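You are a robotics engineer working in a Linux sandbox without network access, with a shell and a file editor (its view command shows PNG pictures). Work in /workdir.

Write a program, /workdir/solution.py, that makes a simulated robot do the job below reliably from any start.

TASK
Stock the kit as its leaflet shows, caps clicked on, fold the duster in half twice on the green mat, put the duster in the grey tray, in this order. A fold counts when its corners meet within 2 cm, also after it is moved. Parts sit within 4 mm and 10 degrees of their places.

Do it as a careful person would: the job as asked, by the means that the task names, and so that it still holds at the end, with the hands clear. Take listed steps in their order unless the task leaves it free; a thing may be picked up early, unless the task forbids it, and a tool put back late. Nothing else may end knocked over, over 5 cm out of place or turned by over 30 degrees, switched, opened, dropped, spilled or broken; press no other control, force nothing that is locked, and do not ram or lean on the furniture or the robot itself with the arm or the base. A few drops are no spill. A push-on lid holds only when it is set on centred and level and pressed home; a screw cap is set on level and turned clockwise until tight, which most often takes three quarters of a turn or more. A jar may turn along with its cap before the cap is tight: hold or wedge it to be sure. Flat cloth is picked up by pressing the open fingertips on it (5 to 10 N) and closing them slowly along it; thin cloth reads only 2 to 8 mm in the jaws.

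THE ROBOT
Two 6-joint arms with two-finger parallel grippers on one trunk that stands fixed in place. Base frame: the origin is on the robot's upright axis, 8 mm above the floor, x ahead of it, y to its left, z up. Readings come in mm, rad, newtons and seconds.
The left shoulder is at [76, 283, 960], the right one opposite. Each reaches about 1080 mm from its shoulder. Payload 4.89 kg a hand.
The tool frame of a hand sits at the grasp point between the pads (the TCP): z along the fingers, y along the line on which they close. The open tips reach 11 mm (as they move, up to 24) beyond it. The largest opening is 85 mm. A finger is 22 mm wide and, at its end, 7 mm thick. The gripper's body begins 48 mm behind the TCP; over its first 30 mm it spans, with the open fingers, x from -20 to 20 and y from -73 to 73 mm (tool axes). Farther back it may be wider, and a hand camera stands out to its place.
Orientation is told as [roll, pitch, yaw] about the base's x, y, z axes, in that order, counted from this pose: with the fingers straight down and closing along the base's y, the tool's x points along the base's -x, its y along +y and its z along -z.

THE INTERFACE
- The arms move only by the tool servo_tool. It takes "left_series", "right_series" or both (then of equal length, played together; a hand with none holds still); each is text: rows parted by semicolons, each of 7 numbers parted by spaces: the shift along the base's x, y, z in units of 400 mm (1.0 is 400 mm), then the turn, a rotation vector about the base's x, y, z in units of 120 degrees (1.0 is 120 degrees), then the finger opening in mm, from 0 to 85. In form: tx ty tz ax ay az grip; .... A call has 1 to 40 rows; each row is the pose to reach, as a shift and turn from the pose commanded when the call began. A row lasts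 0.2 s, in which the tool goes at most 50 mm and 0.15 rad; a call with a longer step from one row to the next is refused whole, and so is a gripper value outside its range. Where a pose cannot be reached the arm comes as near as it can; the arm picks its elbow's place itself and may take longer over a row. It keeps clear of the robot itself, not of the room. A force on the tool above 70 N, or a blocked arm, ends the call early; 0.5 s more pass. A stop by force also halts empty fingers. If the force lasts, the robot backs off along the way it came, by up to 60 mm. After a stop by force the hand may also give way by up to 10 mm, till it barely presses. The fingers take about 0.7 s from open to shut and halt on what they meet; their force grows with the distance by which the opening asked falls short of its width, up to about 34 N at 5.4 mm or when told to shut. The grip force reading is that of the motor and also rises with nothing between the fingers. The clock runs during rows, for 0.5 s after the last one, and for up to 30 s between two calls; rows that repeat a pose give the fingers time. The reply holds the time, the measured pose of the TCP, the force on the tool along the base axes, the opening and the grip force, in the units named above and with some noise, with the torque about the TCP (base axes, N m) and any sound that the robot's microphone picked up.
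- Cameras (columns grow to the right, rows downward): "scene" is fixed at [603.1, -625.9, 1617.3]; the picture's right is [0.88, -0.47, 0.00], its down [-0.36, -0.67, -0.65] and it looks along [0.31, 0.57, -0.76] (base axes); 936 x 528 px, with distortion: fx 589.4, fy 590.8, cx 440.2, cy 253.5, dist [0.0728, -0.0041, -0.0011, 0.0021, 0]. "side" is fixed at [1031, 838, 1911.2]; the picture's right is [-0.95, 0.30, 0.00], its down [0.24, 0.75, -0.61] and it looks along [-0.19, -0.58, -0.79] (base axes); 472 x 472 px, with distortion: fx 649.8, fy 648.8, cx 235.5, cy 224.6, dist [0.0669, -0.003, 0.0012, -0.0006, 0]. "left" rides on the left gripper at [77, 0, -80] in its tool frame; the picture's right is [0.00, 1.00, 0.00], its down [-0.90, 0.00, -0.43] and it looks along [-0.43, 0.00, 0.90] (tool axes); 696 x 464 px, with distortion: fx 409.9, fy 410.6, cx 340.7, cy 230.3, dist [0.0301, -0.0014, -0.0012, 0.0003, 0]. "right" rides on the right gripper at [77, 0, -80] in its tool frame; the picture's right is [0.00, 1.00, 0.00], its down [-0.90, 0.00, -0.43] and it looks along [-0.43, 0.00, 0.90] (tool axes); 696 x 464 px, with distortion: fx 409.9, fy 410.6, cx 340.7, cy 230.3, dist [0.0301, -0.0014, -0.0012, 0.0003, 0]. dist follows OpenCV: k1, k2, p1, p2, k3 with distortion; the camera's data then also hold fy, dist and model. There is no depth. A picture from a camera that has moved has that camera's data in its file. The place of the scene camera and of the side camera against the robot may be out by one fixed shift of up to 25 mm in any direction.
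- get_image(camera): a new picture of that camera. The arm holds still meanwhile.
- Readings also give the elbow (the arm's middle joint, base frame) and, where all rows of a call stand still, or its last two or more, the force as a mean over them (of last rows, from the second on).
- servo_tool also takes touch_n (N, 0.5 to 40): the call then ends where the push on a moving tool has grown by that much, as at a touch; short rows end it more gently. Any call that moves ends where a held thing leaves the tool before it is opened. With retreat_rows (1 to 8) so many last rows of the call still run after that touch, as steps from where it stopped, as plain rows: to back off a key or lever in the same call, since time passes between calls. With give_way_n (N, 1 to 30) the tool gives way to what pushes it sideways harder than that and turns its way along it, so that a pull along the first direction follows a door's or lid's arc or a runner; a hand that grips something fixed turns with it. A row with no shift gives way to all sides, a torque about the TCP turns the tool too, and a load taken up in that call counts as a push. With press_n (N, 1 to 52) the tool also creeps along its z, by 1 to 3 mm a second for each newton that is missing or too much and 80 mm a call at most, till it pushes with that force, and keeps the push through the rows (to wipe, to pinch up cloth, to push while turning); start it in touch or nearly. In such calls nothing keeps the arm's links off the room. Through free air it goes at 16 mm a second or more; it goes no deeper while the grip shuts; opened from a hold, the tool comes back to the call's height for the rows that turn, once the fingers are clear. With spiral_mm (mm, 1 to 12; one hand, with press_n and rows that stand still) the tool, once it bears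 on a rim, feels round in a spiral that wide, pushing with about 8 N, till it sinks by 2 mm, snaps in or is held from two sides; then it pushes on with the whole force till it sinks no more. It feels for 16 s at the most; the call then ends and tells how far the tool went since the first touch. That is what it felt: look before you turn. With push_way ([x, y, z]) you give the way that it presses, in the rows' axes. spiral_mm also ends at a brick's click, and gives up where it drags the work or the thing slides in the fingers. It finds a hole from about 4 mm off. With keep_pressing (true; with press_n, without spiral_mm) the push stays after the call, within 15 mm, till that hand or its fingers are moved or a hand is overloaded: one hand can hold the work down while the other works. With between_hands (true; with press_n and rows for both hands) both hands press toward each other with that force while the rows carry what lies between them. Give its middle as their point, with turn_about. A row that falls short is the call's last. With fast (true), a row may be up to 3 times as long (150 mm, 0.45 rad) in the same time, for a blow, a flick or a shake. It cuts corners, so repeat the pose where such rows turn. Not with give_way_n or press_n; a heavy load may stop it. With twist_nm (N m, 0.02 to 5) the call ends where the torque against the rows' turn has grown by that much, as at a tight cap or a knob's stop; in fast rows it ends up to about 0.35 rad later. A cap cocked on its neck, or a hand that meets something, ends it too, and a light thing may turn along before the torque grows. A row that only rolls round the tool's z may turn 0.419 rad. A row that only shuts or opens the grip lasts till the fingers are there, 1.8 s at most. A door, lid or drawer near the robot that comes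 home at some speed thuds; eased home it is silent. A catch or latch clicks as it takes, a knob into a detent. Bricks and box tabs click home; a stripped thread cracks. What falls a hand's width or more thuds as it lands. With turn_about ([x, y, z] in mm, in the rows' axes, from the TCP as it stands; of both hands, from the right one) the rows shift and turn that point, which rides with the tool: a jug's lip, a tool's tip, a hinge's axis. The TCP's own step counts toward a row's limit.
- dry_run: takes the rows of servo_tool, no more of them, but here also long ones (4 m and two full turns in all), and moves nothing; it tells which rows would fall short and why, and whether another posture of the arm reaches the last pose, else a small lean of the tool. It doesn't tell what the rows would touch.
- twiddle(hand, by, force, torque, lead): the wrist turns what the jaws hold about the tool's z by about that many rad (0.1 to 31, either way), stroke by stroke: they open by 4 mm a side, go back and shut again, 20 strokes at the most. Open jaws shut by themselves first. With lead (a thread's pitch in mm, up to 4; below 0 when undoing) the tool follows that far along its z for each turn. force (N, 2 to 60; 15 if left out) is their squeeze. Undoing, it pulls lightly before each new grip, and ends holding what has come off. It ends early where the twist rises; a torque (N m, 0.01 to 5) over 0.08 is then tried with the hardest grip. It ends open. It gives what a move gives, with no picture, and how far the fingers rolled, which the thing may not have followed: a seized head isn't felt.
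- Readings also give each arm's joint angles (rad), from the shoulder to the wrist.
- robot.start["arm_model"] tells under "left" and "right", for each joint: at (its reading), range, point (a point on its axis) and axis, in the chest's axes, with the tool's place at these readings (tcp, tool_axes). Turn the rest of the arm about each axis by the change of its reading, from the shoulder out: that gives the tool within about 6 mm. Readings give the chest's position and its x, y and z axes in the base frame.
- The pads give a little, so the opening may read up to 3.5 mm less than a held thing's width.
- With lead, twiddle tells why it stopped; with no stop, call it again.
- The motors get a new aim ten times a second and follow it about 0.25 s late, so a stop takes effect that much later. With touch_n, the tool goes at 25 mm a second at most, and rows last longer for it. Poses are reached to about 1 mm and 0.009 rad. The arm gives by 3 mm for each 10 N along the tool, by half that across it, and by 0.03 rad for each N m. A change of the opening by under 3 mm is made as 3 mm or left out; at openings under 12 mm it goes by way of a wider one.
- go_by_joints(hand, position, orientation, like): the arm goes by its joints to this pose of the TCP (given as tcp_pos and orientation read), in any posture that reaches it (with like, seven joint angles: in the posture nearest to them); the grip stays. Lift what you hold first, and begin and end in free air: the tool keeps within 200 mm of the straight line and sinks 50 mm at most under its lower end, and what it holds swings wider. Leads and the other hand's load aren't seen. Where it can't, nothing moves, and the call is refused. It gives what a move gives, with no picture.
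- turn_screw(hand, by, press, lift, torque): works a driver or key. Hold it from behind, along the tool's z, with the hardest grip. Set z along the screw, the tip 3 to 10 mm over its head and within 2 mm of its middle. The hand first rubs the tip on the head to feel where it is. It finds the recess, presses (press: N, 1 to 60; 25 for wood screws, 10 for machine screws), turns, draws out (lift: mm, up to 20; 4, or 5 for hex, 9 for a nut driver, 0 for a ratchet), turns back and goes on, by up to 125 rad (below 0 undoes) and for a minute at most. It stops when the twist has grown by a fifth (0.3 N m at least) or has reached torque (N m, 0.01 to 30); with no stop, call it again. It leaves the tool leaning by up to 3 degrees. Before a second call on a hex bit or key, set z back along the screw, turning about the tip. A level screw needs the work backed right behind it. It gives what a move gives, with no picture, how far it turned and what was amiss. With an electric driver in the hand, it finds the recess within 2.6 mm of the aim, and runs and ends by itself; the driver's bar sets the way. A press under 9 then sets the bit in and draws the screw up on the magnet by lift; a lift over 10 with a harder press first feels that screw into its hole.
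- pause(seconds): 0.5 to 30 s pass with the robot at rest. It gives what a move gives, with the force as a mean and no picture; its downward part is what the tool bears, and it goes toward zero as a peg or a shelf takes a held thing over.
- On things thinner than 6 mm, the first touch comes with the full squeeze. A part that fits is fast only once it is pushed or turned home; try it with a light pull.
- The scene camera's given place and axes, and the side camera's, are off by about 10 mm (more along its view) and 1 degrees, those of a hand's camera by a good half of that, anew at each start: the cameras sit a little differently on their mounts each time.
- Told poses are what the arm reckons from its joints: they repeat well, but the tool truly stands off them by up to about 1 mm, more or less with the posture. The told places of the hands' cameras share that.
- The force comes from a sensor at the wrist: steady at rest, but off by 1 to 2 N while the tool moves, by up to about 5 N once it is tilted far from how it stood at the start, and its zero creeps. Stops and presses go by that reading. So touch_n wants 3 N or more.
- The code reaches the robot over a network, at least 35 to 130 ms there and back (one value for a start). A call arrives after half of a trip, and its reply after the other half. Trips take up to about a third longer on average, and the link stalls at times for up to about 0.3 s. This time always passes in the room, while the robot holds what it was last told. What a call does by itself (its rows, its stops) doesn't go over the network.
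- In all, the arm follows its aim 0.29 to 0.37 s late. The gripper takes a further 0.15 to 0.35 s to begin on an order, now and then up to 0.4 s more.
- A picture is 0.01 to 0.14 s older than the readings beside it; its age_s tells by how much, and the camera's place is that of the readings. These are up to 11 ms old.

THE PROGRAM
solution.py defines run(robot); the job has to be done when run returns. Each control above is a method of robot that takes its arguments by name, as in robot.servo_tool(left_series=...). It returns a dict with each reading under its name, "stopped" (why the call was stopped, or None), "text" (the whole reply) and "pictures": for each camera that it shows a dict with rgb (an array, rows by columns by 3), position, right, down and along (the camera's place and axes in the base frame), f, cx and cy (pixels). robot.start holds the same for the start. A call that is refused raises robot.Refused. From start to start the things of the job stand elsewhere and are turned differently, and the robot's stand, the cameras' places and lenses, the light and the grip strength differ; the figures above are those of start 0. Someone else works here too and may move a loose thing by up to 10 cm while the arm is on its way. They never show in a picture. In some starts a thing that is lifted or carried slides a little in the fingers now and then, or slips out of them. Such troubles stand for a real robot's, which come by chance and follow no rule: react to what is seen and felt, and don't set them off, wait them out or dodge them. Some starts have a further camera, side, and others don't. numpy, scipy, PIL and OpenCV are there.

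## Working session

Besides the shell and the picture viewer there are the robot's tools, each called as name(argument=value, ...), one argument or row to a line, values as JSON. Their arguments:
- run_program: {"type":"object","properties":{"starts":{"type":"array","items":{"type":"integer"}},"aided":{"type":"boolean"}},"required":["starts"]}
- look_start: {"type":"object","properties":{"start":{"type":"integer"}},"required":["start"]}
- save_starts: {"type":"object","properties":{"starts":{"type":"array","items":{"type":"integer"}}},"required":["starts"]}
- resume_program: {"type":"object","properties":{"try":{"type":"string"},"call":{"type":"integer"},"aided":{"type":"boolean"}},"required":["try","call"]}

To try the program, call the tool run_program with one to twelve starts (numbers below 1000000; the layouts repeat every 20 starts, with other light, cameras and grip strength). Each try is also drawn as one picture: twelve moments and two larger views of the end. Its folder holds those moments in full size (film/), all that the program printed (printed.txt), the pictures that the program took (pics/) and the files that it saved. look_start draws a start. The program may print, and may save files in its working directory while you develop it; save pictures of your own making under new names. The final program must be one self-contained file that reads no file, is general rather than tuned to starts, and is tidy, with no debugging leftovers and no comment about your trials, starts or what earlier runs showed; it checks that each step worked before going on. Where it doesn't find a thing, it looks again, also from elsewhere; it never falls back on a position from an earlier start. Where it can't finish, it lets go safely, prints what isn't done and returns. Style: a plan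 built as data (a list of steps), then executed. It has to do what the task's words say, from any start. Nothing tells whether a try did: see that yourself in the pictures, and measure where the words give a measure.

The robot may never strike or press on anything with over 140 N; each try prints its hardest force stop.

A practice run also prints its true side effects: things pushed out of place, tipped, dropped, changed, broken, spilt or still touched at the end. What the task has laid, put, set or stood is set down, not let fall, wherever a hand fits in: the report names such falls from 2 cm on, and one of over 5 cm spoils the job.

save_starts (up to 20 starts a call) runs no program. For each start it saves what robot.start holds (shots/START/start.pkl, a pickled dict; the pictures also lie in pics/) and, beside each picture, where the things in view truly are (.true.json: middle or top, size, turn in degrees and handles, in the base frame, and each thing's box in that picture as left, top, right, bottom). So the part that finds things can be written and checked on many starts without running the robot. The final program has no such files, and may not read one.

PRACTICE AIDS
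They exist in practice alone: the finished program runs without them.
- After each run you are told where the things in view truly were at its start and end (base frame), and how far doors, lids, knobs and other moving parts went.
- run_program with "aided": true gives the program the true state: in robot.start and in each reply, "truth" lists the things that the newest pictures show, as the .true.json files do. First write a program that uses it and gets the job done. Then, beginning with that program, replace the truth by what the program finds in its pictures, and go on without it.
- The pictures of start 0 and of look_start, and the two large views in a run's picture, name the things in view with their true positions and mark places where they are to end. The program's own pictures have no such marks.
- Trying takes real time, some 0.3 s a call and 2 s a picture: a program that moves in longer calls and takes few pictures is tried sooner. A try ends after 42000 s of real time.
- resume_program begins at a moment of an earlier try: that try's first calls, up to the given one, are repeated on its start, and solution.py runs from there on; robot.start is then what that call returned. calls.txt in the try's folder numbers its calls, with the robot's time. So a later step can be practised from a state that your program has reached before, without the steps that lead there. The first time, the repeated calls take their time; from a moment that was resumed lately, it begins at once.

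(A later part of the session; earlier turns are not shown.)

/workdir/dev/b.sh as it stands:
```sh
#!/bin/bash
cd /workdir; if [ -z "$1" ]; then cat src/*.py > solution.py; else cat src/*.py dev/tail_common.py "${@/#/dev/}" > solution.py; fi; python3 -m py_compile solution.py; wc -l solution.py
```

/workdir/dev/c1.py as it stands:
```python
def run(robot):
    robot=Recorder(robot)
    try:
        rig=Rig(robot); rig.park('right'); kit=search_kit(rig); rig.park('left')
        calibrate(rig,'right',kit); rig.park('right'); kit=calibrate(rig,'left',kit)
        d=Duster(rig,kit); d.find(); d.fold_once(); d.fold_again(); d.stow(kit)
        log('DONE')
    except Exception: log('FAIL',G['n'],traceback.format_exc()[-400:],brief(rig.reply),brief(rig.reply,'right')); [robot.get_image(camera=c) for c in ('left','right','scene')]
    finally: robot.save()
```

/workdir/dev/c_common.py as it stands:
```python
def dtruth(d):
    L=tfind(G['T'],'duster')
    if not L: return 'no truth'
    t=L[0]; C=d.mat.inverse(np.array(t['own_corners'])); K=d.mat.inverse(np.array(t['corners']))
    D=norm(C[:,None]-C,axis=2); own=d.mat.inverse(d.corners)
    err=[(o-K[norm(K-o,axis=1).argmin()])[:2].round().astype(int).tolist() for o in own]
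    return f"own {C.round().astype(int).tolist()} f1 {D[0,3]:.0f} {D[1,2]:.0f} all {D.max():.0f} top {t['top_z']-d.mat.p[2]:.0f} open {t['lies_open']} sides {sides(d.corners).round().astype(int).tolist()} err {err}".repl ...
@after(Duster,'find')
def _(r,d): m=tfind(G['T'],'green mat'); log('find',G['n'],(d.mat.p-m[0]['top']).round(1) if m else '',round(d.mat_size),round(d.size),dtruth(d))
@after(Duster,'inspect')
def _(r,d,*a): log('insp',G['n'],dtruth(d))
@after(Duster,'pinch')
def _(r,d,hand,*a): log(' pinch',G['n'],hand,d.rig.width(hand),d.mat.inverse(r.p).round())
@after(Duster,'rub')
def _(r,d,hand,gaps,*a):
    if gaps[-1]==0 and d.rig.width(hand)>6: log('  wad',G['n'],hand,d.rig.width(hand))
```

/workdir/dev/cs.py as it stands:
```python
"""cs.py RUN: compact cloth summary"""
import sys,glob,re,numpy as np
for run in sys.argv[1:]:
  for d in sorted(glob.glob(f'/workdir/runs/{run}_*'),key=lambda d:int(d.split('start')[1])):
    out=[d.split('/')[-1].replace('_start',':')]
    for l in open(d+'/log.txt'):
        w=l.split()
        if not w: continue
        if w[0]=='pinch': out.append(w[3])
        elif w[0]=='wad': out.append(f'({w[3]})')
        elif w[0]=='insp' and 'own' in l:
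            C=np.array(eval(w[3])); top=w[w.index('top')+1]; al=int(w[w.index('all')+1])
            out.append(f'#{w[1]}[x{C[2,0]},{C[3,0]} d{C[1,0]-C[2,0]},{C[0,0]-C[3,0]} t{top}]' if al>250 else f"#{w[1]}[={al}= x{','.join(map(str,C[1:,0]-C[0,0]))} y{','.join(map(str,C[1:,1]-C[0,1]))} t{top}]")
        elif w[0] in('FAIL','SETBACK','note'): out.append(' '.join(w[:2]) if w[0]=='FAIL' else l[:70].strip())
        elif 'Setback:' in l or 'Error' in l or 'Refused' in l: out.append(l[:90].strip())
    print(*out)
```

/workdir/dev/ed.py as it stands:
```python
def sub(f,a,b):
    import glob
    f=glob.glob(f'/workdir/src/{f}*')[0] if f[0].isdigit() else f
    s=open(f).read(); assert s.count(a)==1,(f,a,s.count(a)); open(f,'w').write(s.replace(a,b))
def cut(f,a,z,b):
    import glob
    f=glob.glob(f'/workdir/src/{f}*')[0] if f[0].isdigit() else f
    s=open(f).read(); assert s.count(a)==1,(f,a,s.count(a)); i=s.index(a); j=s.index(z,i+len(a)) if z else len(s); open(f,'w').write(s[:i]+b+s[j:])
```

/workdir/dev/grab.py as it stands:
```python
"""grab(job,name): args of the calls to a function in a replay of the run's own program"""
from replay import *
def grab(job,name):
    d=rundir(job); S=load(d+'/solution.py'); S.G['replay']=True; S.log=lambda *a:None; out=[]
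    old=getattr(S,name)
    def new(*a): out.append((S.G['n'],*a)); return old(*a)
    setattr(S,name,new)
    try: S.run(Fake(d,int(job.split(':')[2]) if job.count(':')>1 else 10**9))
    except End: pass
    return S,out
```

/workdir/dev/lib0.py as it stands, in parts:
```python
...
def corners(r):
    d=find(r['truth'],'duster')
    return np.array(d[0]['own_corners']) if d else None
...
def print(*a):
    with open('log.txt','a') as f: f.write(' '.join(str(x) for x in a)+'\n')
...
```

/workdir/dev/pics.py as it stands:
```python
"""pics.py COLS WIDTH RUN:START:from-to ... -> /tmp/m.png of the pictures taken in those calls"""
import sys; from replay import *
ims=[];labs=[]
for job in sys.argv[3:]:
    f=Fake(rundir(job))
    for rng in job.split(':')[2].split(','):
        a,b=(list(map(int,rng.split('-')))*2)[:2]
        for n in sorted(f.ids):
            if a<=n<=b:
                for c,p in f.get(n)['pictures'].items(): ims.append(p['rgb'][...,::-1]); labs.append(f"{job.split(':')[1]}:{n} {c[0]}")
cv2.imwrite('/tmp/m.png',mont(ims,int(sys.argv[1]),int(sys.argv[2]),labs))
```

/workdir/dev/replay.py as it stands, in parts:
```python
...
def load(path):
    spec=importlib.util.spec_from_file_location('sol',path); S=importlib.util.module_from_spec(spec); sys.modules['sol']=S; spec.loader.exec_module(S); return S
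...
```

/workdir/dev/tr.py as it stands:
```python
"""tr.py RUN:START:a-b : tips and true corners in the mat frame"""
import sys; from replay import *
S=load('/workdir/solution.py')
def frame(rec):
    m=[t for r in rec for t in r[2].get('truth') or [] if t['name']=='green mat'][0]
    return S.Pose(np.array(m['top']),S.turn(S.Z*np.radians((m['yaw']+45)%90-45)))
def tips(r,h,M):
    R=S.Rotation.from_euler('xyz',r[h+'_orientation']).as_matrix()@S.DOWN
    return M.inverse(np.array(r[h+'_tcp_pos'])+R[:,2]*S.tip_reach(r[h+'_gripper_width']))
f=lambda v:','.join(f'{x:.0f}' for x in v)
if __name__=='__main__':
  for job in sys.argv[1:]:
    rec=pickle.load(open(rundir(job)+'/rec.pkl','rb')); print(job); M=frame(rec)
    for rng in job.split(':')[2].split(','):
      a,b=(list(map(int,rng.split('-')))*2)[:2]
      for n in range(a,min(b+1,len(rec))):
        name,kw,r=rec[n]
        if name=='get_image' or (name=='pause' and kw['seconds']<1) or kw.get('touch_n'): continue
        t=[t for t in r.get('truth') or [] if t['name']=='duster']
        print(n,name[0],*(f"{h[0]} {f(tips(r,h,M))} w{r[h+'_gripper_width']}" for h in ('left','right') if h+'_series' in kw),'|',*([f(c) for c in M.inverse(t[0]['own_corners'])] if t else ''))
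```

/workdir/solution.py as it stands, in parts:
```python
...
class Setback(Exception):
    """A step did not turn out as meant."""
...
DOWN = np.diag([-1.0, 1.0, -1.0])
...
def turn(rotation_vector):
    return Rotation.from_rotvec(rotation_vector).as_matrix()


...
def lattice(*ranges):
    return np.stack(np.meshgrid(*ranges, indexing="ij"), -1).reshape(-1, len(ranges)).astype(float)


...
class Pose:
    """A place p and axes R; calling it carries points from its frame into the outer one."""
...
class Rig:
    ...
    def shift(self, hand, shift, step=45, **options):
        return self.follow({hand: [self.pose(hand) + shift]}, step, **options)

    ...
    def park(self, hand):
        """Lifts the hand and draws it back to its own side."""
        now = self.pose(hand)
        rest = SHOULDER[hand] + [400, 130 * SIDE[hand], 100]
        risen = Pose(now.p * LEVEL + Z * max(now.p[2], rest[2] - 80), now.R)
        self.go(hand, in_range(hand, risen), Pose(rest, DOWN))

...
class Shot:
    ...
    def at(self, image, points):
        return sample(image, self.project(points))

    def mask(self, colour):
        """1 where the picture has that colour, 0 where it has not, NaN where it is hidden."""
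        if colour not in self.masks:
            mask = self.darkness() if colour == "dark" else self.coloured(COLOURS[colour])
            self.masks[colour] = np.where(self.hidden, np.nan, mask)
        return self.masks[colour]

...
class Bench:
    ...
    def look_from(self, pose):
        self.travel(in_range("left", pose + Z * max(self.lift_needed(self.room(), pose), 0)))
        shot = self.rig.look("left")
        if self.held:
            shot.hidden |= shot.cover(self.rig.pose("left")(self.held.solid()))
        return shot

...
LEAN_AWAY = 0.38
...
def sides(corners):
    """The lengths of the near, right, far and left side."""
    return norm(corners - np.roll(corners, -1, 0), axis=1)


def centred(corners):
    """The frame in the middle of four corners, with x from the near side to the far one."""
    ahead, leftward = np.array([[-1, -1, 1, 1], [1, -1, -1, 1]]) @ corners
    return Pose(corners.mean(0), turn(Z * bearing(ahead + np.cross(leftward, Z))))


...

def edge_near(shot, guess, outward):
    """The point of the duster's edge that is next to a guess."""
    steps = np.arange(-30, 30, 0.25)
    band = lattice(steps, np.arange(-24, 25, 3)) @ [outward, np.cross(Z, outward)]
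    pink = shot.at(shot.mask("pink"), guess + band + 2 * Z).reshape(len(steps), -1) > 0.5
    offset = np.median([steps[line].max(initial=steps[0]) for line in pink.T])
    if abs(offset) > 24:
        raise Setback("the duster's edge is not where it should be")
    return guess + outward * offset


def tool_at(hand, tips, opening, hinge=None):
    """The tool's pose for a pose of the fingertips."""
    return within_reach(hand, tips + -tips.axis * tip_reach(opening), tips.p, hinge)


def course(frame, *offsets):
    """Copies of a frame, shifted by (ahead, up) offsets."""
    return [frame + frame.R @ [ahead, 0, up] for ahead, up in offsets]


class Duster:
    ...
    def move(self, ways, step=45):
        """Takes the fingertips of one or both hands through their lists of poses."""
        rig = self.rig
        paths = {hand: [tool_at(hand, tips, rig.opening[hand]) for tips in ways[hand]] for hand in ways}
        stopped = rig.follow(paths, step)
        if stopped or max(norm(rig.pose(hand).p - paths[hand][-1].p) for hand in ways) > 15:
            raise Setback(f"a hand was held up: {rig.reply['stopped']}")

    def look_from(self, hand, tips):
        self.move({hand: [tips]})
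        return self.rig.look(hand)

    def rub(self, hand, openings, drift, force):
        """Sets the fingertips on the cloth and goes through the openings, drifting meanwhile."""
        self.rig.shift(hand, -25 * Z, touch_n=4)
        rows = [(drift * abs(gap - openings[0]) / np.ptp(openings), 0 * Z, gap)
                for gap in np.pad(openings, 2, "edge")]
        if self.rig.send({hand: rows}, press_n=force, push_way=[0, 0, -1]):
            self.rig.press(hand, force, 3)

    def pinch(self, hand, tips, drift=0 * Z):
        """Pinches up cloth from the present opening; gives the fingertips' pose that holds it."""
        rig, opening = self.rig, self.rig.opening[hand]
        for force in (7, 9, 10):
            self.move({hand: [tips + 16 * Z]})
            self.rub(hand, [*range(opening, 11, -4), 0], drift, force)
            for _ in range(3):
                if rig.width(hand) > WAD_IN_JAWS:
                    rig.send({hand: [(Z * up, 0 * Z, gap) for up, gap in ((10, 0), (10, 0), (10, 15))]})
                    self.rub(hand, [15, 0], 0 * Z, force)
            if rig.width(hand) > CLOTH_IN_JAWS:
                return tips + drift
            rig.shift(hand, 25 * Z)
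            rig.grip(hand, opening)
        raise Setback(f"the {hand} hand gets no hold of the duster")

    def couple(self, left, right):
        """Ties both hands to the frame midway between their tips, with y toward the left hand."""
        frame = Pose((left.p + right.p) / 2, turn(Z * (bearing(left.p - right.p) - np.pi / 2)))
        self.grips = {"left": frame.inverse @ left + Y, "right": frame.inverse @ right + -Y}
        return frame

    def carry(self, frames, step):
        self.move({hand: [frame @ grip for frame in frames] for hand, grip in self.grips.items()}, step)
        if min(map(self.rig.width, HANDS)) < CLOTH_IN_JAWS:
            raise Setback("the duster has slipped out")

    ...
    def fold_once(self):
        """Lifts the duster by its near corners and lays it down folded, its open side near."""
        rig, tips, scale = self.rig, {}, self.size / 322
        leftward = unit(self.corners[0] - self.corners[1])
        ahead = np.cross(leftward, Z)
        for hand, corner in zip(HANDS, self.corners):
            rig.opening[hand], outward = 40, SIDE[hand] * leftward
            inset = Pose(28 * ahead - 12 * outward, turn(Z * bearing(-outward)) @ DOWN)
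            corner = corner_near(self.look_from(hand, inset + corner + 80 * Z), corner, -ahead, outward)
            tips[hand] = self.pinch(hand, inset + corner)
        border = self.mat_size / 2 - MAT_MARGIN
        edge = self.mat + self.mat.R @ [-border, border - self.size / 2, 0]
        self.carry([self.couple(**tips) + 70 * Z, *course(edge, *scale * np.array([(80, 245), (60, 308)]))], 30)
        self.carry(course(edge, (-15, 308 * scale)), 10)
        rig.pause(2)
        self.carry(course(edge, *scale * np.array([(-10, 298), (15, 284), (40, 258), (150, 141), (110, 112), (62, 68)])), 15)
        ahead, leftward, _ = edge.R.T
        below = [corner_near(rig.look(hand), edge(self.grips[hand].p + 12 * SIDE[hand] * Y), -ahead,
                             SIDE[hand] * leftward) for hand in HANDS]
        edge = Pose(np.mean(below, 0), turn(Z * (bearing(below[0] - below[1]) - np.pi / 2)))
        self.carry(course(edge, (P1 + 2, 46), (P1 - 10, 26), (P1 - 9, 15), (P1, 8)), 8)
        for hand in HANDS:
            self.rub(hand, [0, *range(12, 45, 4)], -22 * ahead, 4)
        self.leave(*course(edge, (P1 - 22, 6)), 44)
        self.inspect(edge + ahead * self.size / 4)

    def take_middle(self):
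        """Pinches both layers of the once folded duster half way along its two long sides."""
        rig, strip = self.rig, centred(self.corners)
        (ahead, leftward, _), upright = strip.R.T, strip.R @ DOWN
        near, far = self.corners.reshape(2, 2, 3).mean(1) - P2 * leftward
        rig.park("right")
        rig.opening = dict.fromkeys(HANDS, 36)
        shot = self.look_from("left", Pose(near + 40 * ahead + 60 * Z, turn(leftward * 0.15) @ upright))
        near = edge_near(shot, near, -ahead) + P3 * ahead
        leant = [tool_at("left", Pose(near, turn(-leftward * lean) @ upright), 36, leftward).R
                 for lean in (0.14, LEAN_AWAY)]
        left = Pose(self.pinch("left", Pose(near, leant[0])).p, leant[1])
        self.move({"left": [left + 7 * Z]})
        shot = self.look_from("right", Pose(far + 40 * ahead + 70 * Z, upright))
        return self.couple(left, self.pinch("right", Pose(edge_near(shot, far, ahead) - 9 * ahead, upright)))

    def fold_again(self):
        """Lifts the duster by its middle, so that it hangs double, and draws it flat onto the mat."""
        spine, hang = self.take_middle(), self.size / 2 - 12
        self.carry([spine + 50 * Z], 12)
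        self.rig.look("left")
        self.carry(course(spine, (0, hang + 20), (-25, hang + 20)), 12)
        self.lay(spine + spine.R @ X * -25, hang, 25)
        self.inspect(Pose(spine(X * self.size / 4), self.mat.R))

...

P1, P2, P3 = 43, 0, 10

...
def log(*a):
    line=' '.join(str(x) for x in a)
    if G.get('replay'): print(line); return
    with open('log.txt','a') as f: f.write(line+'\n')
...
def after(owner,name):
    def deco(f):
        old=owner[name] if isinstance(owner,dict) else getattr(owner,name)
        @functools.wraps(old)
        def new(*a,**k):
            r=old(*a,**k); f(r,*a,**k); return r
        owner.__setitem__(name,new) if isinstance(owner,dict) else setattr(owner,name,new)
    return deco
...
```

View /tmp/m.png

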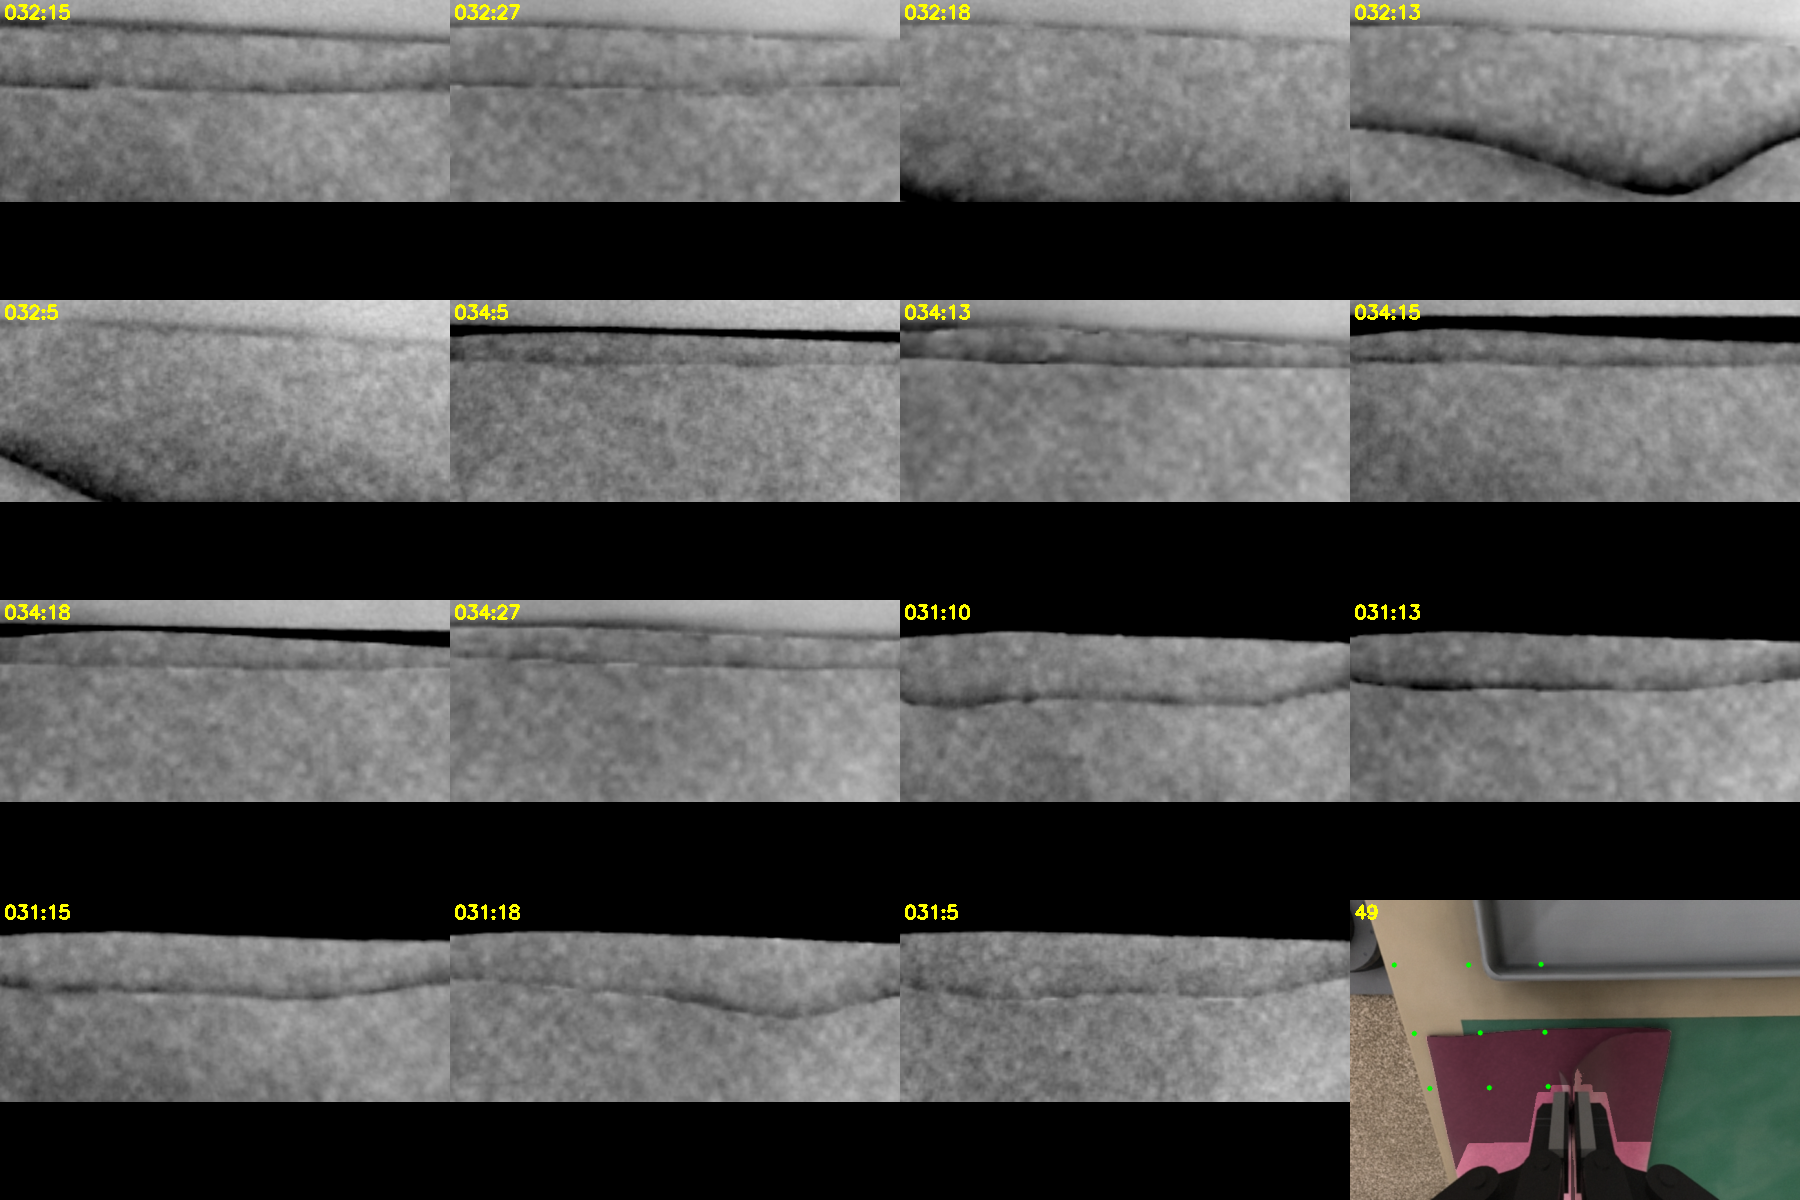

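```bash
cd /workdir/dev; python3 - <<'E'
from ed import *
sub('70','''def tool_at(''','''def overlap_gap(shot, edge, inward):
    """How far the upper layer's edge, a step from shade to light, lies in from the lower one's."""
    steps = np.arange(1, 32, 0.25)
    band = lattice(steps, np.arange(-24, 24, 0.5)) @ [inward, np.cross(Z, inward)]
    grey = cv2.blur(shot.at(shot.rgb.mean(2), edge + band + 2 * Z).reshape(len(steps), -1), (21, 5))
    return np.median(steps[6:-3][np.argmax(grey[9:] - grey[3:-6], 0)])


def tool_at(''')
sub('70','(-15, 308 * scale)','(-40, 308 * scale)')
sub('70','''        self.carry(course(edge, *scale * np.array([(-10, 298), (15, 284), (40, 258), (150, 141), (110, 112), (62, 68)])), 15)
''','''        self.carry(course(edge, *scale * np.array([(16, 295), (48, 278), (68, 250), (158, 141), (115, 112), (66, 68)])), 20)
''')
cut('70','    def take_middle(self):','    def fold_again','''    def take_open_side(self, middle, axes):
        """Pinches both layers at the middle of the open side, where the lower one has to stick out."""
        rig, (ahead, leftward, _) = self.rig, axes.T
        leant = tool_at("left", Pose(middle, turn(-leftward * 0.2) @ axes @ DOWN), 36, leftward).R
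        for wanted in (10, 10, 11, 12, 13):
            rig.opening["left"] = 36
            shot = self.look_from("left", Pose(middle + 40 * ahead + 60 * Z, turn(leftward * 0.15) @ axes @ DOWN))
            middle = edge_near(shot, middle, -ahead)
            gap = overlap_gap(shot, middle, ahead)
            if not -1.5 < gap - wanted < 5:
                self.move({"left": [Pose(middle + (gap + 16) * ahead + 20 * Z, leant)]})
                self.rub("left", [36] * 5, (wanted + 1 - gap) * ahead, 4)
            else:
                tips = self.pinch("left", Pose(middle + max(gap - 1, 9) * ahead, leant))
                shot = self.look_from("left", tips + 25 * Z)
                if shot.at(shot.mask("pink"), middle + 6 * ahead) < 0.5:
                    return tips.p
                self.move({"left": [tips + 10 * Z]})
                self.rub("left", [0, *range(12, 41, 4)], 0 * Z, 4)
            rig.shift("left", 25 * Z)
        raise Setback("the left hand gets no hold of both layers")

    def take_middle(self):
        """Pinches both layers of the once folded duster half way along its two long sides."""
        rig, strip = self.rig, centred(self.corners)
        (ahead, leftward, _), upright = strip.R.T, strip.R @ DOWN
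        near, far = self.corners.reshape(2, 2, 3).mean(1)
        rig.park("right")
        near = self.take_open_side(near, strip.R)
        left = Pose(near, tool_at("left", Pose(near, turn(-leftward * LEAN_AWAY) @ upright), 36, leftward).R)
        self.move({"left": [left + 7 * Z]})
        rig.opening["right"] = 36
        shot = self.look_from("right", Pose(far + 40 * ahead + 70 * Z, upright))
        return self.couple(left, self.pinch("right", Pose(edge_near(shot, far, ahead) - 9 * ahead, upright)))

''')
sub('70','''        rows = [(drift * abs(gap - openings[0]) / np.ptp(openings), 0 * Z, gap)
                for gap in np.pad(openings, 2, "edge")]
''','''        done = np.cumsum([0, *np.maximum(np.abs(np.diff(openings)), 1)])
        rows = [(drift * share, 0 * Z, gap)
                for share, gap in np.pad([done / done[-1], openings], [(0,), (2,)], "edge").T]
''')
sub('70','range(opening, 11, -4)','np.arange(opening, 11, -4)')
sub('70','43, 0, 10','47, 0, 10')
E
cat >> c_common.py <<'E'
@after(globals(),'overlap_gap')
def _(r,*a): log('note p',r)
E
./b.sh c_common.py c1.py; python3 - <<'E'
from grab import *
N=load('/workdir/solution.py'); N.log=lambda *a:None
print(np.pad([[0,.5,1],[3,4,5]], [(0,), (2,)], "edge").T.tolist())
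for job in ['032:15','032:18','032:13','034:5','034:13','034:27','031:10','031:5']:
    S,out=grab(job+':76','edge_near'); n,shot,guess,outward=out[0]
    e=S.edge_near(shot,guess,outward); print(job,N.overlap_gap(shot,e,-outward),shot.at(shot.mask('pink'),e-6*outward))
E
```

```text
1530 solution.py
[[0.0, 3.0], [0.0, 3.0], [0.0, 3.0], [0.5, 4.0], [1.0, 5.0], [1.0, 5.0], [1.0, 5.0]]
032:15 10.5 1.0
032:18 9.0 1.0
032:13 27.375 1.0
034:5 5.75 1.0
034:13 5.75 1.0
034:27 5.75 1.0
031:10 12.25 1.0
031:5 11.25 1.0
```

```bash
cd /workdir/dev; python3 - <<'E'
from ed import *
sub('70','np.arange(1, 32, 0.25)','np.arange(1, 40, 0.25)')
sub('70','(10, 10, 11, 12, 13)','(10, 10, 11, 11, 12, 12)')
E
./b.sh c_common.py c1.py
```

```text
1530 solution.py
```

run_program(
  starts=[5,13,18,27,10],
  aided=true,
)

```text
start 5: the program ran to its end; ended at 281 s after 131 calls; force stops 0; side effects: none; picture: runs/035_start5/film.png
truly, at the start (base frame, mm): contact cleaner bottle middle [393.0, 719.0, 774.0], turned 56.0 degrees; screen cleaner bottle middle [656.0, 662.0, 774.0], turned -172.0 degrees; swab tube middle [569.0, 651.0, 774.0], turned 145.0 degrees; soft brush middle [552.0, 573.0, 792.0], turned -75.0 degrees; brass brush middle [610.0, 588.0, 792.0], turned -75.0 degrees; contact pen middle [668.0, 604.0, 789.0], turned -75.0 degrees; bottle cap middle [373.0, 446.0, 743.0], turned 172.0 degrees; bottle cap middle [611.0, 733.0, 743.0], turned 28.0 degrees; bottle cap middle [478.0, 615.0, 743.0], turned -98.0 degrees; pen cap middle [445.0, 561.0, 743.0], turned 56.0 degrees; duster middle [699.0, 55.0, 736.0], its own corners [[478.0, 130.0, 736.0], [616.0, -167.0, 735.0], [915.0, -14.0, 735.0], [786.0, 258.0, 735.0]], 97%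 lying open; green mat top [690.0, 63.0, 734.0], turned -76.0 degrees; grey tray top [542.0, 397.0, 738.0], turned -76.0 degrees; brush holder middle [610.0, 588.0, 748.0], turned -75.0 degrees; cleaning kit middle [574.0, 405.0, 754.0], turned -76.0 degrees; small microphone middle [357.0, 779.0, 749.0], turned -79.0 degrees
truly, at the end (base frame, mm): contact cleaner bottle middle [393.0, 719.0, 774.0], turned 56.0 degrees; screen cleaner bottle middle [656.0, 662.0, 774.0], turned -172.0 degrees; swab tube middle [569.0, 651.0, 774.0], turned 145.0 degrees; soft brush middle [552.0, 573.0, 792.0], turned -75.0 degrees; brass brush middle [610.0, 588.0, 792.0], turned -75.0 degrees; contact pen middle [668.0, 604.0, 789.0], turned -75.0 degrees; bottle cap middle [373.0, 446.0, 743.0], turned 172.0 degrees; bottle cap middle [611.0, 733.0, 743.0], turned 28.0 degrees; bottle cap middle [478.0, 615.0, 743.0], turned -98.0 degrees; pen cap middle [445.0, 561.0, 743.0], turned 56.0 degrees; duster middle [561.0, 403.0, 744.0], its own corners [[487.0, 469.0, 739.0], [454.0, 451.0, 742.0], [457.0, 448.0, 740.0], [454.0, 443.0, 739.0]], 26% lying open; green mat top [690.0, 63.0, 734.0], turned -76.0 degrees; grey tray top [542.0, 397.0, 738.0], turned -76.0 degrees; cleaning kit middle [574.0, 405.0, 754.0], turned -76.0 degrees; brush holder middle [610.0, 588.0, 748.0], turned -75.0 degrees; cleaning kit leaflet middle [850.0, 560.0, 867.0], turned -76.0 degrees

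start 13: the program ran to its end; ended at 266 s after 125 calls; force stops 0; side effects: none; picture: runs/035_start13/film.png
truly, at the start (base frame, mm): contact cleaner bottle middle [957.0, 414.0, 766.0], turned 115.0 degrees; screen cleaner bottle middle [807.0, 367.0, 766.0], turned -23.0 degrees; swab tube middle [1098.0, 319.0, 766.0], turned -154.0 degrees; soft brush middle [945.0, 252.0, 784.0], turned -97.0 degrees; brass brush middle [1004.0, 245.0, 784.0], turned -97.0 degrees; contact pen middle [1064.0, 237.0, 781.0], turned -97.0 degrees; bottle cap middle [914.0, 328.0, 735.0], turned 20.0 degrees; bottle cap middle [781.0, 437.0, 735.0], turned 105.0 degrees; bottle cap middle [789.0, 284.0, 735.0], turned -23.0 degrees; pen cap middle [1016.0, 309.0, 735.0], turned -173.0 degrees; duster middle [845.0, -266.0, 728.0], its own corners [[677.0, -105.0, 728.0], [675.0, -432.0, 727.0], [1011.0, -421.0, 728.0], [1010.0, -119.0, 727.0]], 97% lying open; green mat top [846.0, -266.0, 727.0], turned -100.0 degrees; grey tray top [846.0, 100.0, 730.0], turned -100.0 degrees; small microphone middle [831.0, 525.0, 741.0], turned -103.0 degrees; spare battery pack middle [837.0, 645.0, 769.0], turned -100.0 degrees
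truly, at the end (base frame, mm): contact cleaner bottle middle [957.0, 414.0, 766.0], turned 115.0 degrees; screen cleaner bottle middle [807.0, 367.0, 766.0], turned -23.0 degrees; swab tube middle [1098.0, 319.0, 766.0], turned -154.0 degrees; soft brush middle [945.0, 252.0, 784.0], turned -97.0 degrees; brass brush middle [1004.0, 245.0, 784.0], turned -97.0 degrees; contact pen middle [1064.0, 237.0, 781.0], turned -97.0 degrees; bottle cap middle [914.0, 328.0, 735.0], turned 20.0 degrees; bottle cap middle [781.0, 437.0, 735.0], turned 105.0 degrees; bottle cap middle [789.0, 284.0, 735.0], turned -23.0 degrees; pen cap middle [1016.0, 309.0, 735.0], turned -173.0 degrees; duster middle [851.0, 121.0, 740.0], its own corners [[826.0, 216.0, 731.0], [786.0, 190.0, 737.0], [773.0, 185.0, 732.0], [799.0, 226.0, 731.0]], 26% lying open; green mat top [846.0, -266.0, 727.0], turned -100.0 degrees; grey tray top [846.0, 100.0, 730.0], turned -100.0 degrees; cleaning kit middle [877.0, 94.0, 746.0], turned -100.0 degrees; brush holder middle [1004.0, 245.0, 740.0], turned -97.0 degrees; cleaning kit leaflet middle [1221.0, 108.0, 859.0], turned -101.0 degrees

start 18: the program ran to its end; ended at 212 s after 116 calls; force stops 0; side effects: none; picture: runs/035_start18/film.png
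truly, at the start (base frame, mm): contact cleaner bottle middle [480.0, 579.0, 784.0], turned 156.0 degrees; screen cleaner bottle middle [450.0, 515.0, 784.0], turned 2.0 degrees; swab tube middle [609.0, 621.0, 784.0], turned -115.0 degrees; soft brush middle [535.0, 520.0, 802.0], turned -93.0 degrees; brass brush middle [595.0, 517.0, 802.0], turned -93.0 degrees; contact pen middle [655.0, 514.0, 799.0], turned -93.0 degrees; bottle cap middle [356.0, 443.0, 753.0], turned 29.0 degrees; bottle cap middle [484.0, 643.0, 753.0], turned -59.0 degrees; bottle cap middle [719.0, 586.0, 753.0], turned 130.0 degrees; pen cap middle [746.0, 483.0, 753.0], turned 56.0 degrees; duster middle [649.0, -11.0, 746.0], its own corners [[436.0, 83.0, 746.0], [546.0, -225.0, 745.0], [858.0, -100.0, 745.0], [755.0, 183.0, 745.0]], 96% lying open; green mat top [645.0, -25.0, 744.0], turned -81.0 degrees; grey tray top [522.0, 319.0, 748.0], turned -81.0 degrees; brush holder middle [595.0, 517.0, 758.0], turned -93.0 degrees; small microphone middle [475.0, 732.0, 759.0], turned -79.0 degrees; small microphone middle [586.0, 751.0, 759.0], turned -77.0 degrees
truly, at the end (base frame, mm): contact cleaner bottle middle [480.0, 579.0, 784.0], turned 156.0 degrees; screen cleaner bottle middle [450.0, 515.0, 784.0], turned 2.0 degrees; swab tube middle [609.0, 621.0, 784.0], turned -115.0 degrees; soft brush middle [535.0, 520.0, 802.0], turned -93.0 degrees; brass brush middle [595.0, 517.0, 802.0], turned -93.0 degrees; contact pen middle [655.0, 514.0, 799.0], turned -93.0 degrees; bottle cap middle [356.0, 443.0, 753.0], turned 29.0 degrees; bottle cap middle [484.0, 643.0, 753.0], turned -59.0 degrees; bottle cap middle [719.0, 586.0, 753.0], turned 130.0 degrees; pen cap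 middle [746.0, 483.0, 753.0], turned 56.0 degrees; duster middle [503.0, -14.0, 747.0], its own corners [[384.0, 115.0, 745.0], [432.0, -173.0, 745.0], [467.0, -187.0, 745.0], [411.0, 136.0, 745.0]], 50% lying open; green mat top [645.0, -25.0, 744.0], turned -81.0 degrees; grey tray top [522.0, 319.0, 748.0], turned -81.0 degrees; cleaning kit middle [553.0, 325.0, 764.0], turned -81.0 degrees

start 27: the program ran to its end; ended at 253 s after 122 calls; force stops 0; side effects: none; picture: runs/035_start27/film.png
truly, at the start (base frame, mm): contact cleaner bottle middle [684.0, 344.0, 781.0], turned -180.0 degrees; screen cleaner bottle middle [877.0, 428.0, 781.0], turned -48.0 degrees; swab tube middle [793.0, 368.0, 781.0], turned 138.0 degrees; soft brush middle [706.0, 282.0, 799.0], turned -99.0 degrees; brass brush middle [765.0, 273.0, 799.0], turned -99.0 degrees; contact pen middle [824.0, 263.0, 796.0], turned -99.0 degrees; bottle cap middle [630.0, 354.0, 750.0], turned 55.0 degrees; bottle cap middle [723.0, 391.0, 750.0], turned -125.0 degrees; bottle cap middle [550.0, 418.0, 750.0], turned -56.0 degrees; pen cap middle [858.0, 322.0, 750.0], turned -59.0 degrees; duster middle [606.0, -241.0, 743.0], its own corners [[437.0, -81.0, 743.0], [438.0, -408.0, 742.0], [773.0, -394.0, 742.0], [770.0, -93.0, 742.0]], 97% lying open; green mat top [604.0, -227.0, 741.0], turned -99.0 degrees; grey tray top [598.0, 139.0, 745.0], turned -99.0 degrees; small microphone middle [577.0, 563.0, 756.0], turned -102.0 degrees; small microphone middle [687.0, 545.0, 756.0], turned -97.0 degrees; brush holder middle [765.0, 273.0, 755.0], turned -99.0 degrees
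truly, at the end (base frame, mm): contact cleaner bottle middle [684.0, 344.0, 781.0], turned -180.0 degrees; screen cleaner bottle middle [877.0, 428.0, 781.0], turned -48.0 degrees; swab tube middle [793.0, 368.0, 781.0], turned 138.0 degrees; soft brush middle [706.0, 282.0, 799.0], turned -99.0 degrees; brass brush middle [765.0, 273.0, 799.0], turned -99.0 degrees; contact pen middle [824.0, 263.0, 796.0], turned -99.0 degrees; bottle cap middle [630.0, 354.0, 750.0], turned 55.0 degrees; bottle cap middle [723.0, 391.0, 750.0], turned -125.0 degrees; bottle cap middle [550.0, 418.0, 750.0], turned -56.0 degrees; pen cap middle [858.0, 322.0, 750.0], turned -59.0 degrees; duster middle [607.0, 145.0, 756.0], its own corners [[549.0, 200.0, 746.0], [552.0, 237.0, 748.0], [540.0, 245.0, 746.0], [533.0, 203.0, 746.0]], 24% lying open; green mat top [604.0, -227.0, 741.0], turned -99.0 degrees; grey tray top [598.0, 139.0, 745.0], turned -99.0 degrees; cleaning kit middle [630.0, 133.0, 761.0], turned -99.0 degrees; brush holder middle [765.0, 273.0, 755.0], turned -99.0 degrees; small microphone middle [577.0, 563.0, 756.0], turned -102.0 degrees

start 10: the program ran to its end; ended at 275 s after 133 calls; force stops 0; side effects: clean brush0 is still touched; kit cloth is still touched; picture: runs/035_start10/film.png
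truly, at the start (base frame, mm): contact cleaner bottle middle [713.0, 219.0, 785.0], turned 66.0 degrees; screen cleaner bottle middle [917.0, 216.0, 785.0], turned -80.0 degrees; swab tube middle [872.0, 149.0, 785.0], turned -129.0 degrees; soft brush middle [765.0, 110.0, 803.0], turned -106.0 degrees; brass brush middle [823.0, 93.0, 803.0], turned -106.0 degrees; contact pen middle [880.0, 76.0, 800.0], turned -106.0 degrees; bottle cap middle [650.0, 214.0, 754.0], turned 172.0 degrees; bottle cap middle [638.0, 115.0, 754.0], turned -44.0 degrees; bottle cap middle [586.0, 118.0, 754.0], turned -67.0 degrees; pen cap middle [565.0, -3.0, 754.0], turned 73.0 degrees; duster middle [700.0, -451.0, 747.0], its own corners [[545.0, -277.0, 747.0], [518.0, -603.0, 746.0], [853.0, -618.0, 746.0], [876.0, -317.0, 746.0]], 96% lying open; green mat top [695.0, -442.0, 745.0], turned -102.0 degrees; grey tray top [708.0, -77.0, 749.0], turned -102.0 degrees; cleaning kit middle [739.0, -84.0, 765.0], turned -102.0 degrees; small microphone middle [708.0, 348.0, 760.0], turned -105.0 degrees; brush holder middle [823.0, 93.0, 759.0], turned -106.0 degrees
truly, at the end (base frame, mm): contact cleaner bottle middle [713.0, 219.0, 785.0], turned 66.0 degrees; screen cleaner bottle middle [917.0, 216.0, 785.0], turned -80.0 degrees; swab tube middle [872.0, 149.0, 785.0], turned -129.0 degrees; soft brush middle [781.0, 104.0, 803.0], turned -104.0 degrees; brass brush middle [832.0, 90.0, 803.0], turned -107.0 degrees; contact pen middle [889.0, 73.0, 800.0], turned -107.0 degrees; bottle cap middle [650.0, 214.0, 754.0], turned 172.0 degrees; bottle cap middle [638.0, 115.0, 754.0], turned -44.0 degrees; bottle cap middle [586.0, 118.0, 754.0], turned -67.0 degrees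; pen cap middle [565.0, -3.0, 754.0], turned 73.0 degrees; duster middle [718.0, -75.0, 759.0], its own corners [[669.0, 15.0, 750.0], [651.0, 13.0, 754.0], [636.0, 0.0, 751.0], [640.0, 10.0, 750.0]], 23% lying open; green mat top [695.0, -442.0, 745.0], turned -102.0 degrees; grey tray top [708.0, -77.0, 749.0], turned -102.0 degrees; cleaning kit middle [739.0, -84.0, 765.0], turned -102.0 degrees; brush holder middle [832.0, 90.0, 759.0], turned -106.0 degrees; small microphone middle [818.0, 324.0, 760.0], turned -100.0 degrees
```

```bash
cd /workdir/dev; python3 cs.py 035
```

```text
035:5 2.7 2.7 #64[x-199,-199 d-3,-4 t13] note p 11.5 3.2 (6.8) (6.5) 2.0 #101[=34= x4,7,4 y-30,-33,-34 t24] 3.6 (7.1) 2.7 #131[=42= x-36,-34,-38 y-10,-14,-18 t44]
035:10 2.7 2.7 #64[x-203,-202 d2,0 t12] note p 10.0 2.7 note p 11.5 3.3 (6.9) 2.1 #111[=35= x3,9,8 y-27,-34,-33 t25] 3.9 3.6 FAIL 130 <run_path>.Setback: a hand was held up: None
035:13 2.8 2.8 #64[x-204,-198 d0,0 t14] note p 11.5 3.1 (7.3) 4.9 #98[=37= x1,3,5 y-36,-37,-36 t29] 4.5 2.1 #125[=61= x-35,-47,-28 y-33,-40,5 t36]
035:18 2.6 2.6 #64[x-200,-202 d1,3 t23] note p 32.25 note p 9.0 3.3 note p 4.25 note p 7.0 note p 7.25 note p 7.75 FAIL 113 <run_path>.Setback: the left hand gets no hold of both layers
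035:27 3.7 2.8 #64[x-207,-203 d1,-1 t14] note p 10.5 4.4 3.9 #95[=37= x-22,-26,-5 y-11,-23,-10 t32] 4.4 1.6 #122[=46= x-3,-16,-16 y37,43,1 t41]
```

```bash
cd /workdir/dev; python3 tr.py 035:13:69-91,103-118 035:5:69-94 035:10:69-104 | grep -v ' p |' | cut -c1-130;  python3 pics.py 6 320 035:13:68-125 035:5:68-101 035:10:68-111 035:27:68-92 035:18:68-90
```

```text
035:13:69-91,103-118
69 s l -205,40,14 w36.4 | -200,202,2 -207,-126,3 -207,-127,0 -200,202,0
71 s l -204,38,2 w3.1 | -220,186,2 -221,-113,2 -219,-116,0 -213,190,0
72 s l -205,41,20 w3.1 | -220,187,2 -226,-107,2 -223,-112,0 -213,190,0
75 s l -204,40,6 w3.1 | -220,186,2 -226,-108,2 -223,-112,0 -213,190,0
76 s r -4,30,69 w35.7 | -220,186,2 -226,-108,2 -223,-112,0 -213,190,0
79 s r -59,34,13 w35.7 | -220,186,2 -226,-108,2 -223,-112,0 -213,190,0
81 s r -58,33,1 w7.3 | -213,188,3 -217,-109,3 -221,-112,0 -212,190,1
82 s r -59,34,7 w15.0 | -214,188,2 -217,-109,3 -221,-112,0 -213,190,1
84 s r -58,35,1 w4.9 | -214,188,2 -217,-109,3 -221,-112,0 -213,190,1
85 s l -205,40,48 w3.1 r -58,32,45 w2.1 | -210,178,2 -217,-98,2 -221,-101,0 -210,182,1
88 s l -206,15,167 w3.1 r -59,7,167 w2.1 | -207,32,21 -210,0,22 -205,9,8 -208,18,9
90 s l -199,187,11 w3.1 r -51,181,11 w2.1 | -209,71,0 -208,35,4 -206,34,2 -204,35,0
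91 s l -248,196,160 w30.1 r -1,184,159 w30.1 | -209,71,0 -208,35,4 -206,34,2 -204,35,0
103 s l -194,193,15 w44.1 | -209,71,0 -208,35,4 -206,34,2 -204,35,0
105 s l -195,173,3 w4.5 | -209,71,0 -211,41,4 -206,34,2 -204,35,0
106 s l -197,171,6 w4.5 | -209,71,0 -211,39,4 -206,34,2 -204,35,0
107 s r -62,171,79 w44.4 | -209,71,0 -211,39,4 -206,34,2 -204,35,0
110 s r -42,177,15 w44.4 | -209,71,0 -211,39,4 -206,34,2 -204,35,0
112 s r -43,156,0 w2.1 | -209,71,0 -207,37,5 -204,32,2 -204,35,0
113 s r -44,153,3 w2.1 | -209,71,0 -207,37,4 -204,32,2 -204,35,0
114 s l -203,112,183 w3.8 r -49,95,184 w1.8 | -226,127,55 -211,82,58 -201,84,36 -224,110,37
115 s l -161,438,163 w3.8 r -162,283,162 w1.8 | -132,476,41 -184,442,35 -189,427,23 -147,461,22
117 s l -3,439,15 w4.5 r -3,283,15 w1.8 | -104,471,4 -137,440,12 -150,432,6 -133,476,6
118 s l 4,488,164 w30.4 r 2,232,164 w29.7 | -103,471,4 -138,439,10 -150,431,5 -132,476,4
035:5:69-94
69 s l -204,38,17 w36.4 | -203,202,3 -205,-128,3 -202,-129,1 -199,201,1
71 s l -204,37,3 w3.2 | -219,185,3 -218,-116,2 -214,-119,1 -210,191,1
72 s l -204,38,22 w3.2 | -219,185,3 -223,-111,2 -218,-115,1 -210,191,1
75 s l -203,37,7 w3.2 | -219,185,3 -223,-111,2 -218,-115,1 -210,191,1
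76 s r 1,28,70 w36.0 | -219,185,3 -223,-111,2 -218,-115,1 -210,191,1
79 s r -58,30,16 w36.0 | -219,185,3 -223,-111,2 -218,-115,1 -210,191,1
81 s r -57,31,3 w6.8 | -210,185,3 -214,-111,3 -217,-115,1 -210,191,1
82 s r -58,31,8 w15.6 | -211,186,3 -216,-112,3 -217,-115,1 -210,191,1
84 s r -57,31,3 w6.5 | -210,185,3 -216,-112,3 -217,-115,1 -210,191,1
85 s r -59,31,9 w14.8 | -211,186,3 -216,-112,3 -217,-115,1 -210,191,1
87 s r -58,32,3 w2.0 | -210,185,3 -216,-112,3 -217,-115,1 -210,191,1
88 s l -205,38,49 w3.2 r -57,30,47 w2.0 | -210,176,3 -215,-101,3 -217,-105,1 -209,182,1
91 s l -206,12,169 w3.2 r -58,5,168 w2.0 | -210,37,24 -209,-10,23 -200,4,9 -206,11,10
93 s l -198,186,12 w3.2 r -49,179,13 w2.0 | -211,66,1 -208,33,4 -204,31,3 -205,32,1
94 s l -247,195,162 w29.9 r 1,182,160 w29.9 | -210,66,1 -207,35,4 -203,32,3 -206,32,1
035:10:69-104
69 s l -205,37,16 w35.7 | -203,202,3 -204,-129,3 -206,-128,1 -204,201,1
71 s l -204,37,4 w2.7 | -217,189,3 -216,-116,3 -210,-124,1 -208,197,1
72 s l -205,38,19 w2.7 | -216,189,3 -216,-113,3 -210,-124,1 -208,197,1
75 s l -204,37,10 w2.7 | -217,189,3 -216,-113,3 -210,-124,1 -208,197,1
77 s l -205,37,4 w39.9 | -216,189,3 -216,-113,3 -210,-124,1 -208,197,1
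78 s l -205,37,27 w39.9 | -216,189,3 -216,-114,3 -210,-124,1 -208,197,1
79 s l -174,36,60 w36.0 | -216,189,3 -216,-114,3 -210,-124,1 -208,197,1
82 s l -206,37,16 w36.0 | -216,189,3 -216,-114,3 -210,-124,1 -208,197,1
84 s l -205,37,4 w3.3 | -225,180,3 -222,-109,3 -216,-119,1 -219,187,1
85 s l -207,37,20 w2.7 | -225,180,3 -225,-107,3 -218,-117,1 -219,187,1
88 s l -205,37,7 w2.7 | -225,180,3 -225,-107,3 -218,-117,1 -219,187,1
89 s r -3,31,70 w36.0 | -225,180,3 -225,-107,3 -218,-117,1 -219,187,1
92 s r -59,33,15 w36.0 | -225,180,3 -225,-107,3 -218,-117,1 -219,187,1
94 s r -58,33,2 w6.9 | -219,183,3 -219,-108,4 -218,-116,1 -219,187,1
95 s r -59,32,10 w14.4 | -219,183,3 -219,-108,3 -217,-117,1 -219,187,1
97 s r -58,32,2 w2.1 | -219,183,3 -219,-108,3 -218,-116,1 -218,187,1
98 s l -207,37,49 w2.7 r -59,33,47 w2.1 | -215,173,3 -218,-97,3 -216,-106,1 -215,181,1
101 s l -208,12,168 w2.7 r -59,7,168 w2.1 | -214,31,24 -213,-2,26 -203,5,8 -209,22,8
103 s l -202,186,12 w2.7 r -54,181,13 w2.1 | -216,65,1 -214,37,5 -207,30,3 -207,32,1
104 s l -252,193,161 w30.0 r -4,185,160 w30.0 | -216,65,1 -214,38,5 -207,32,2 -208,32,1
```

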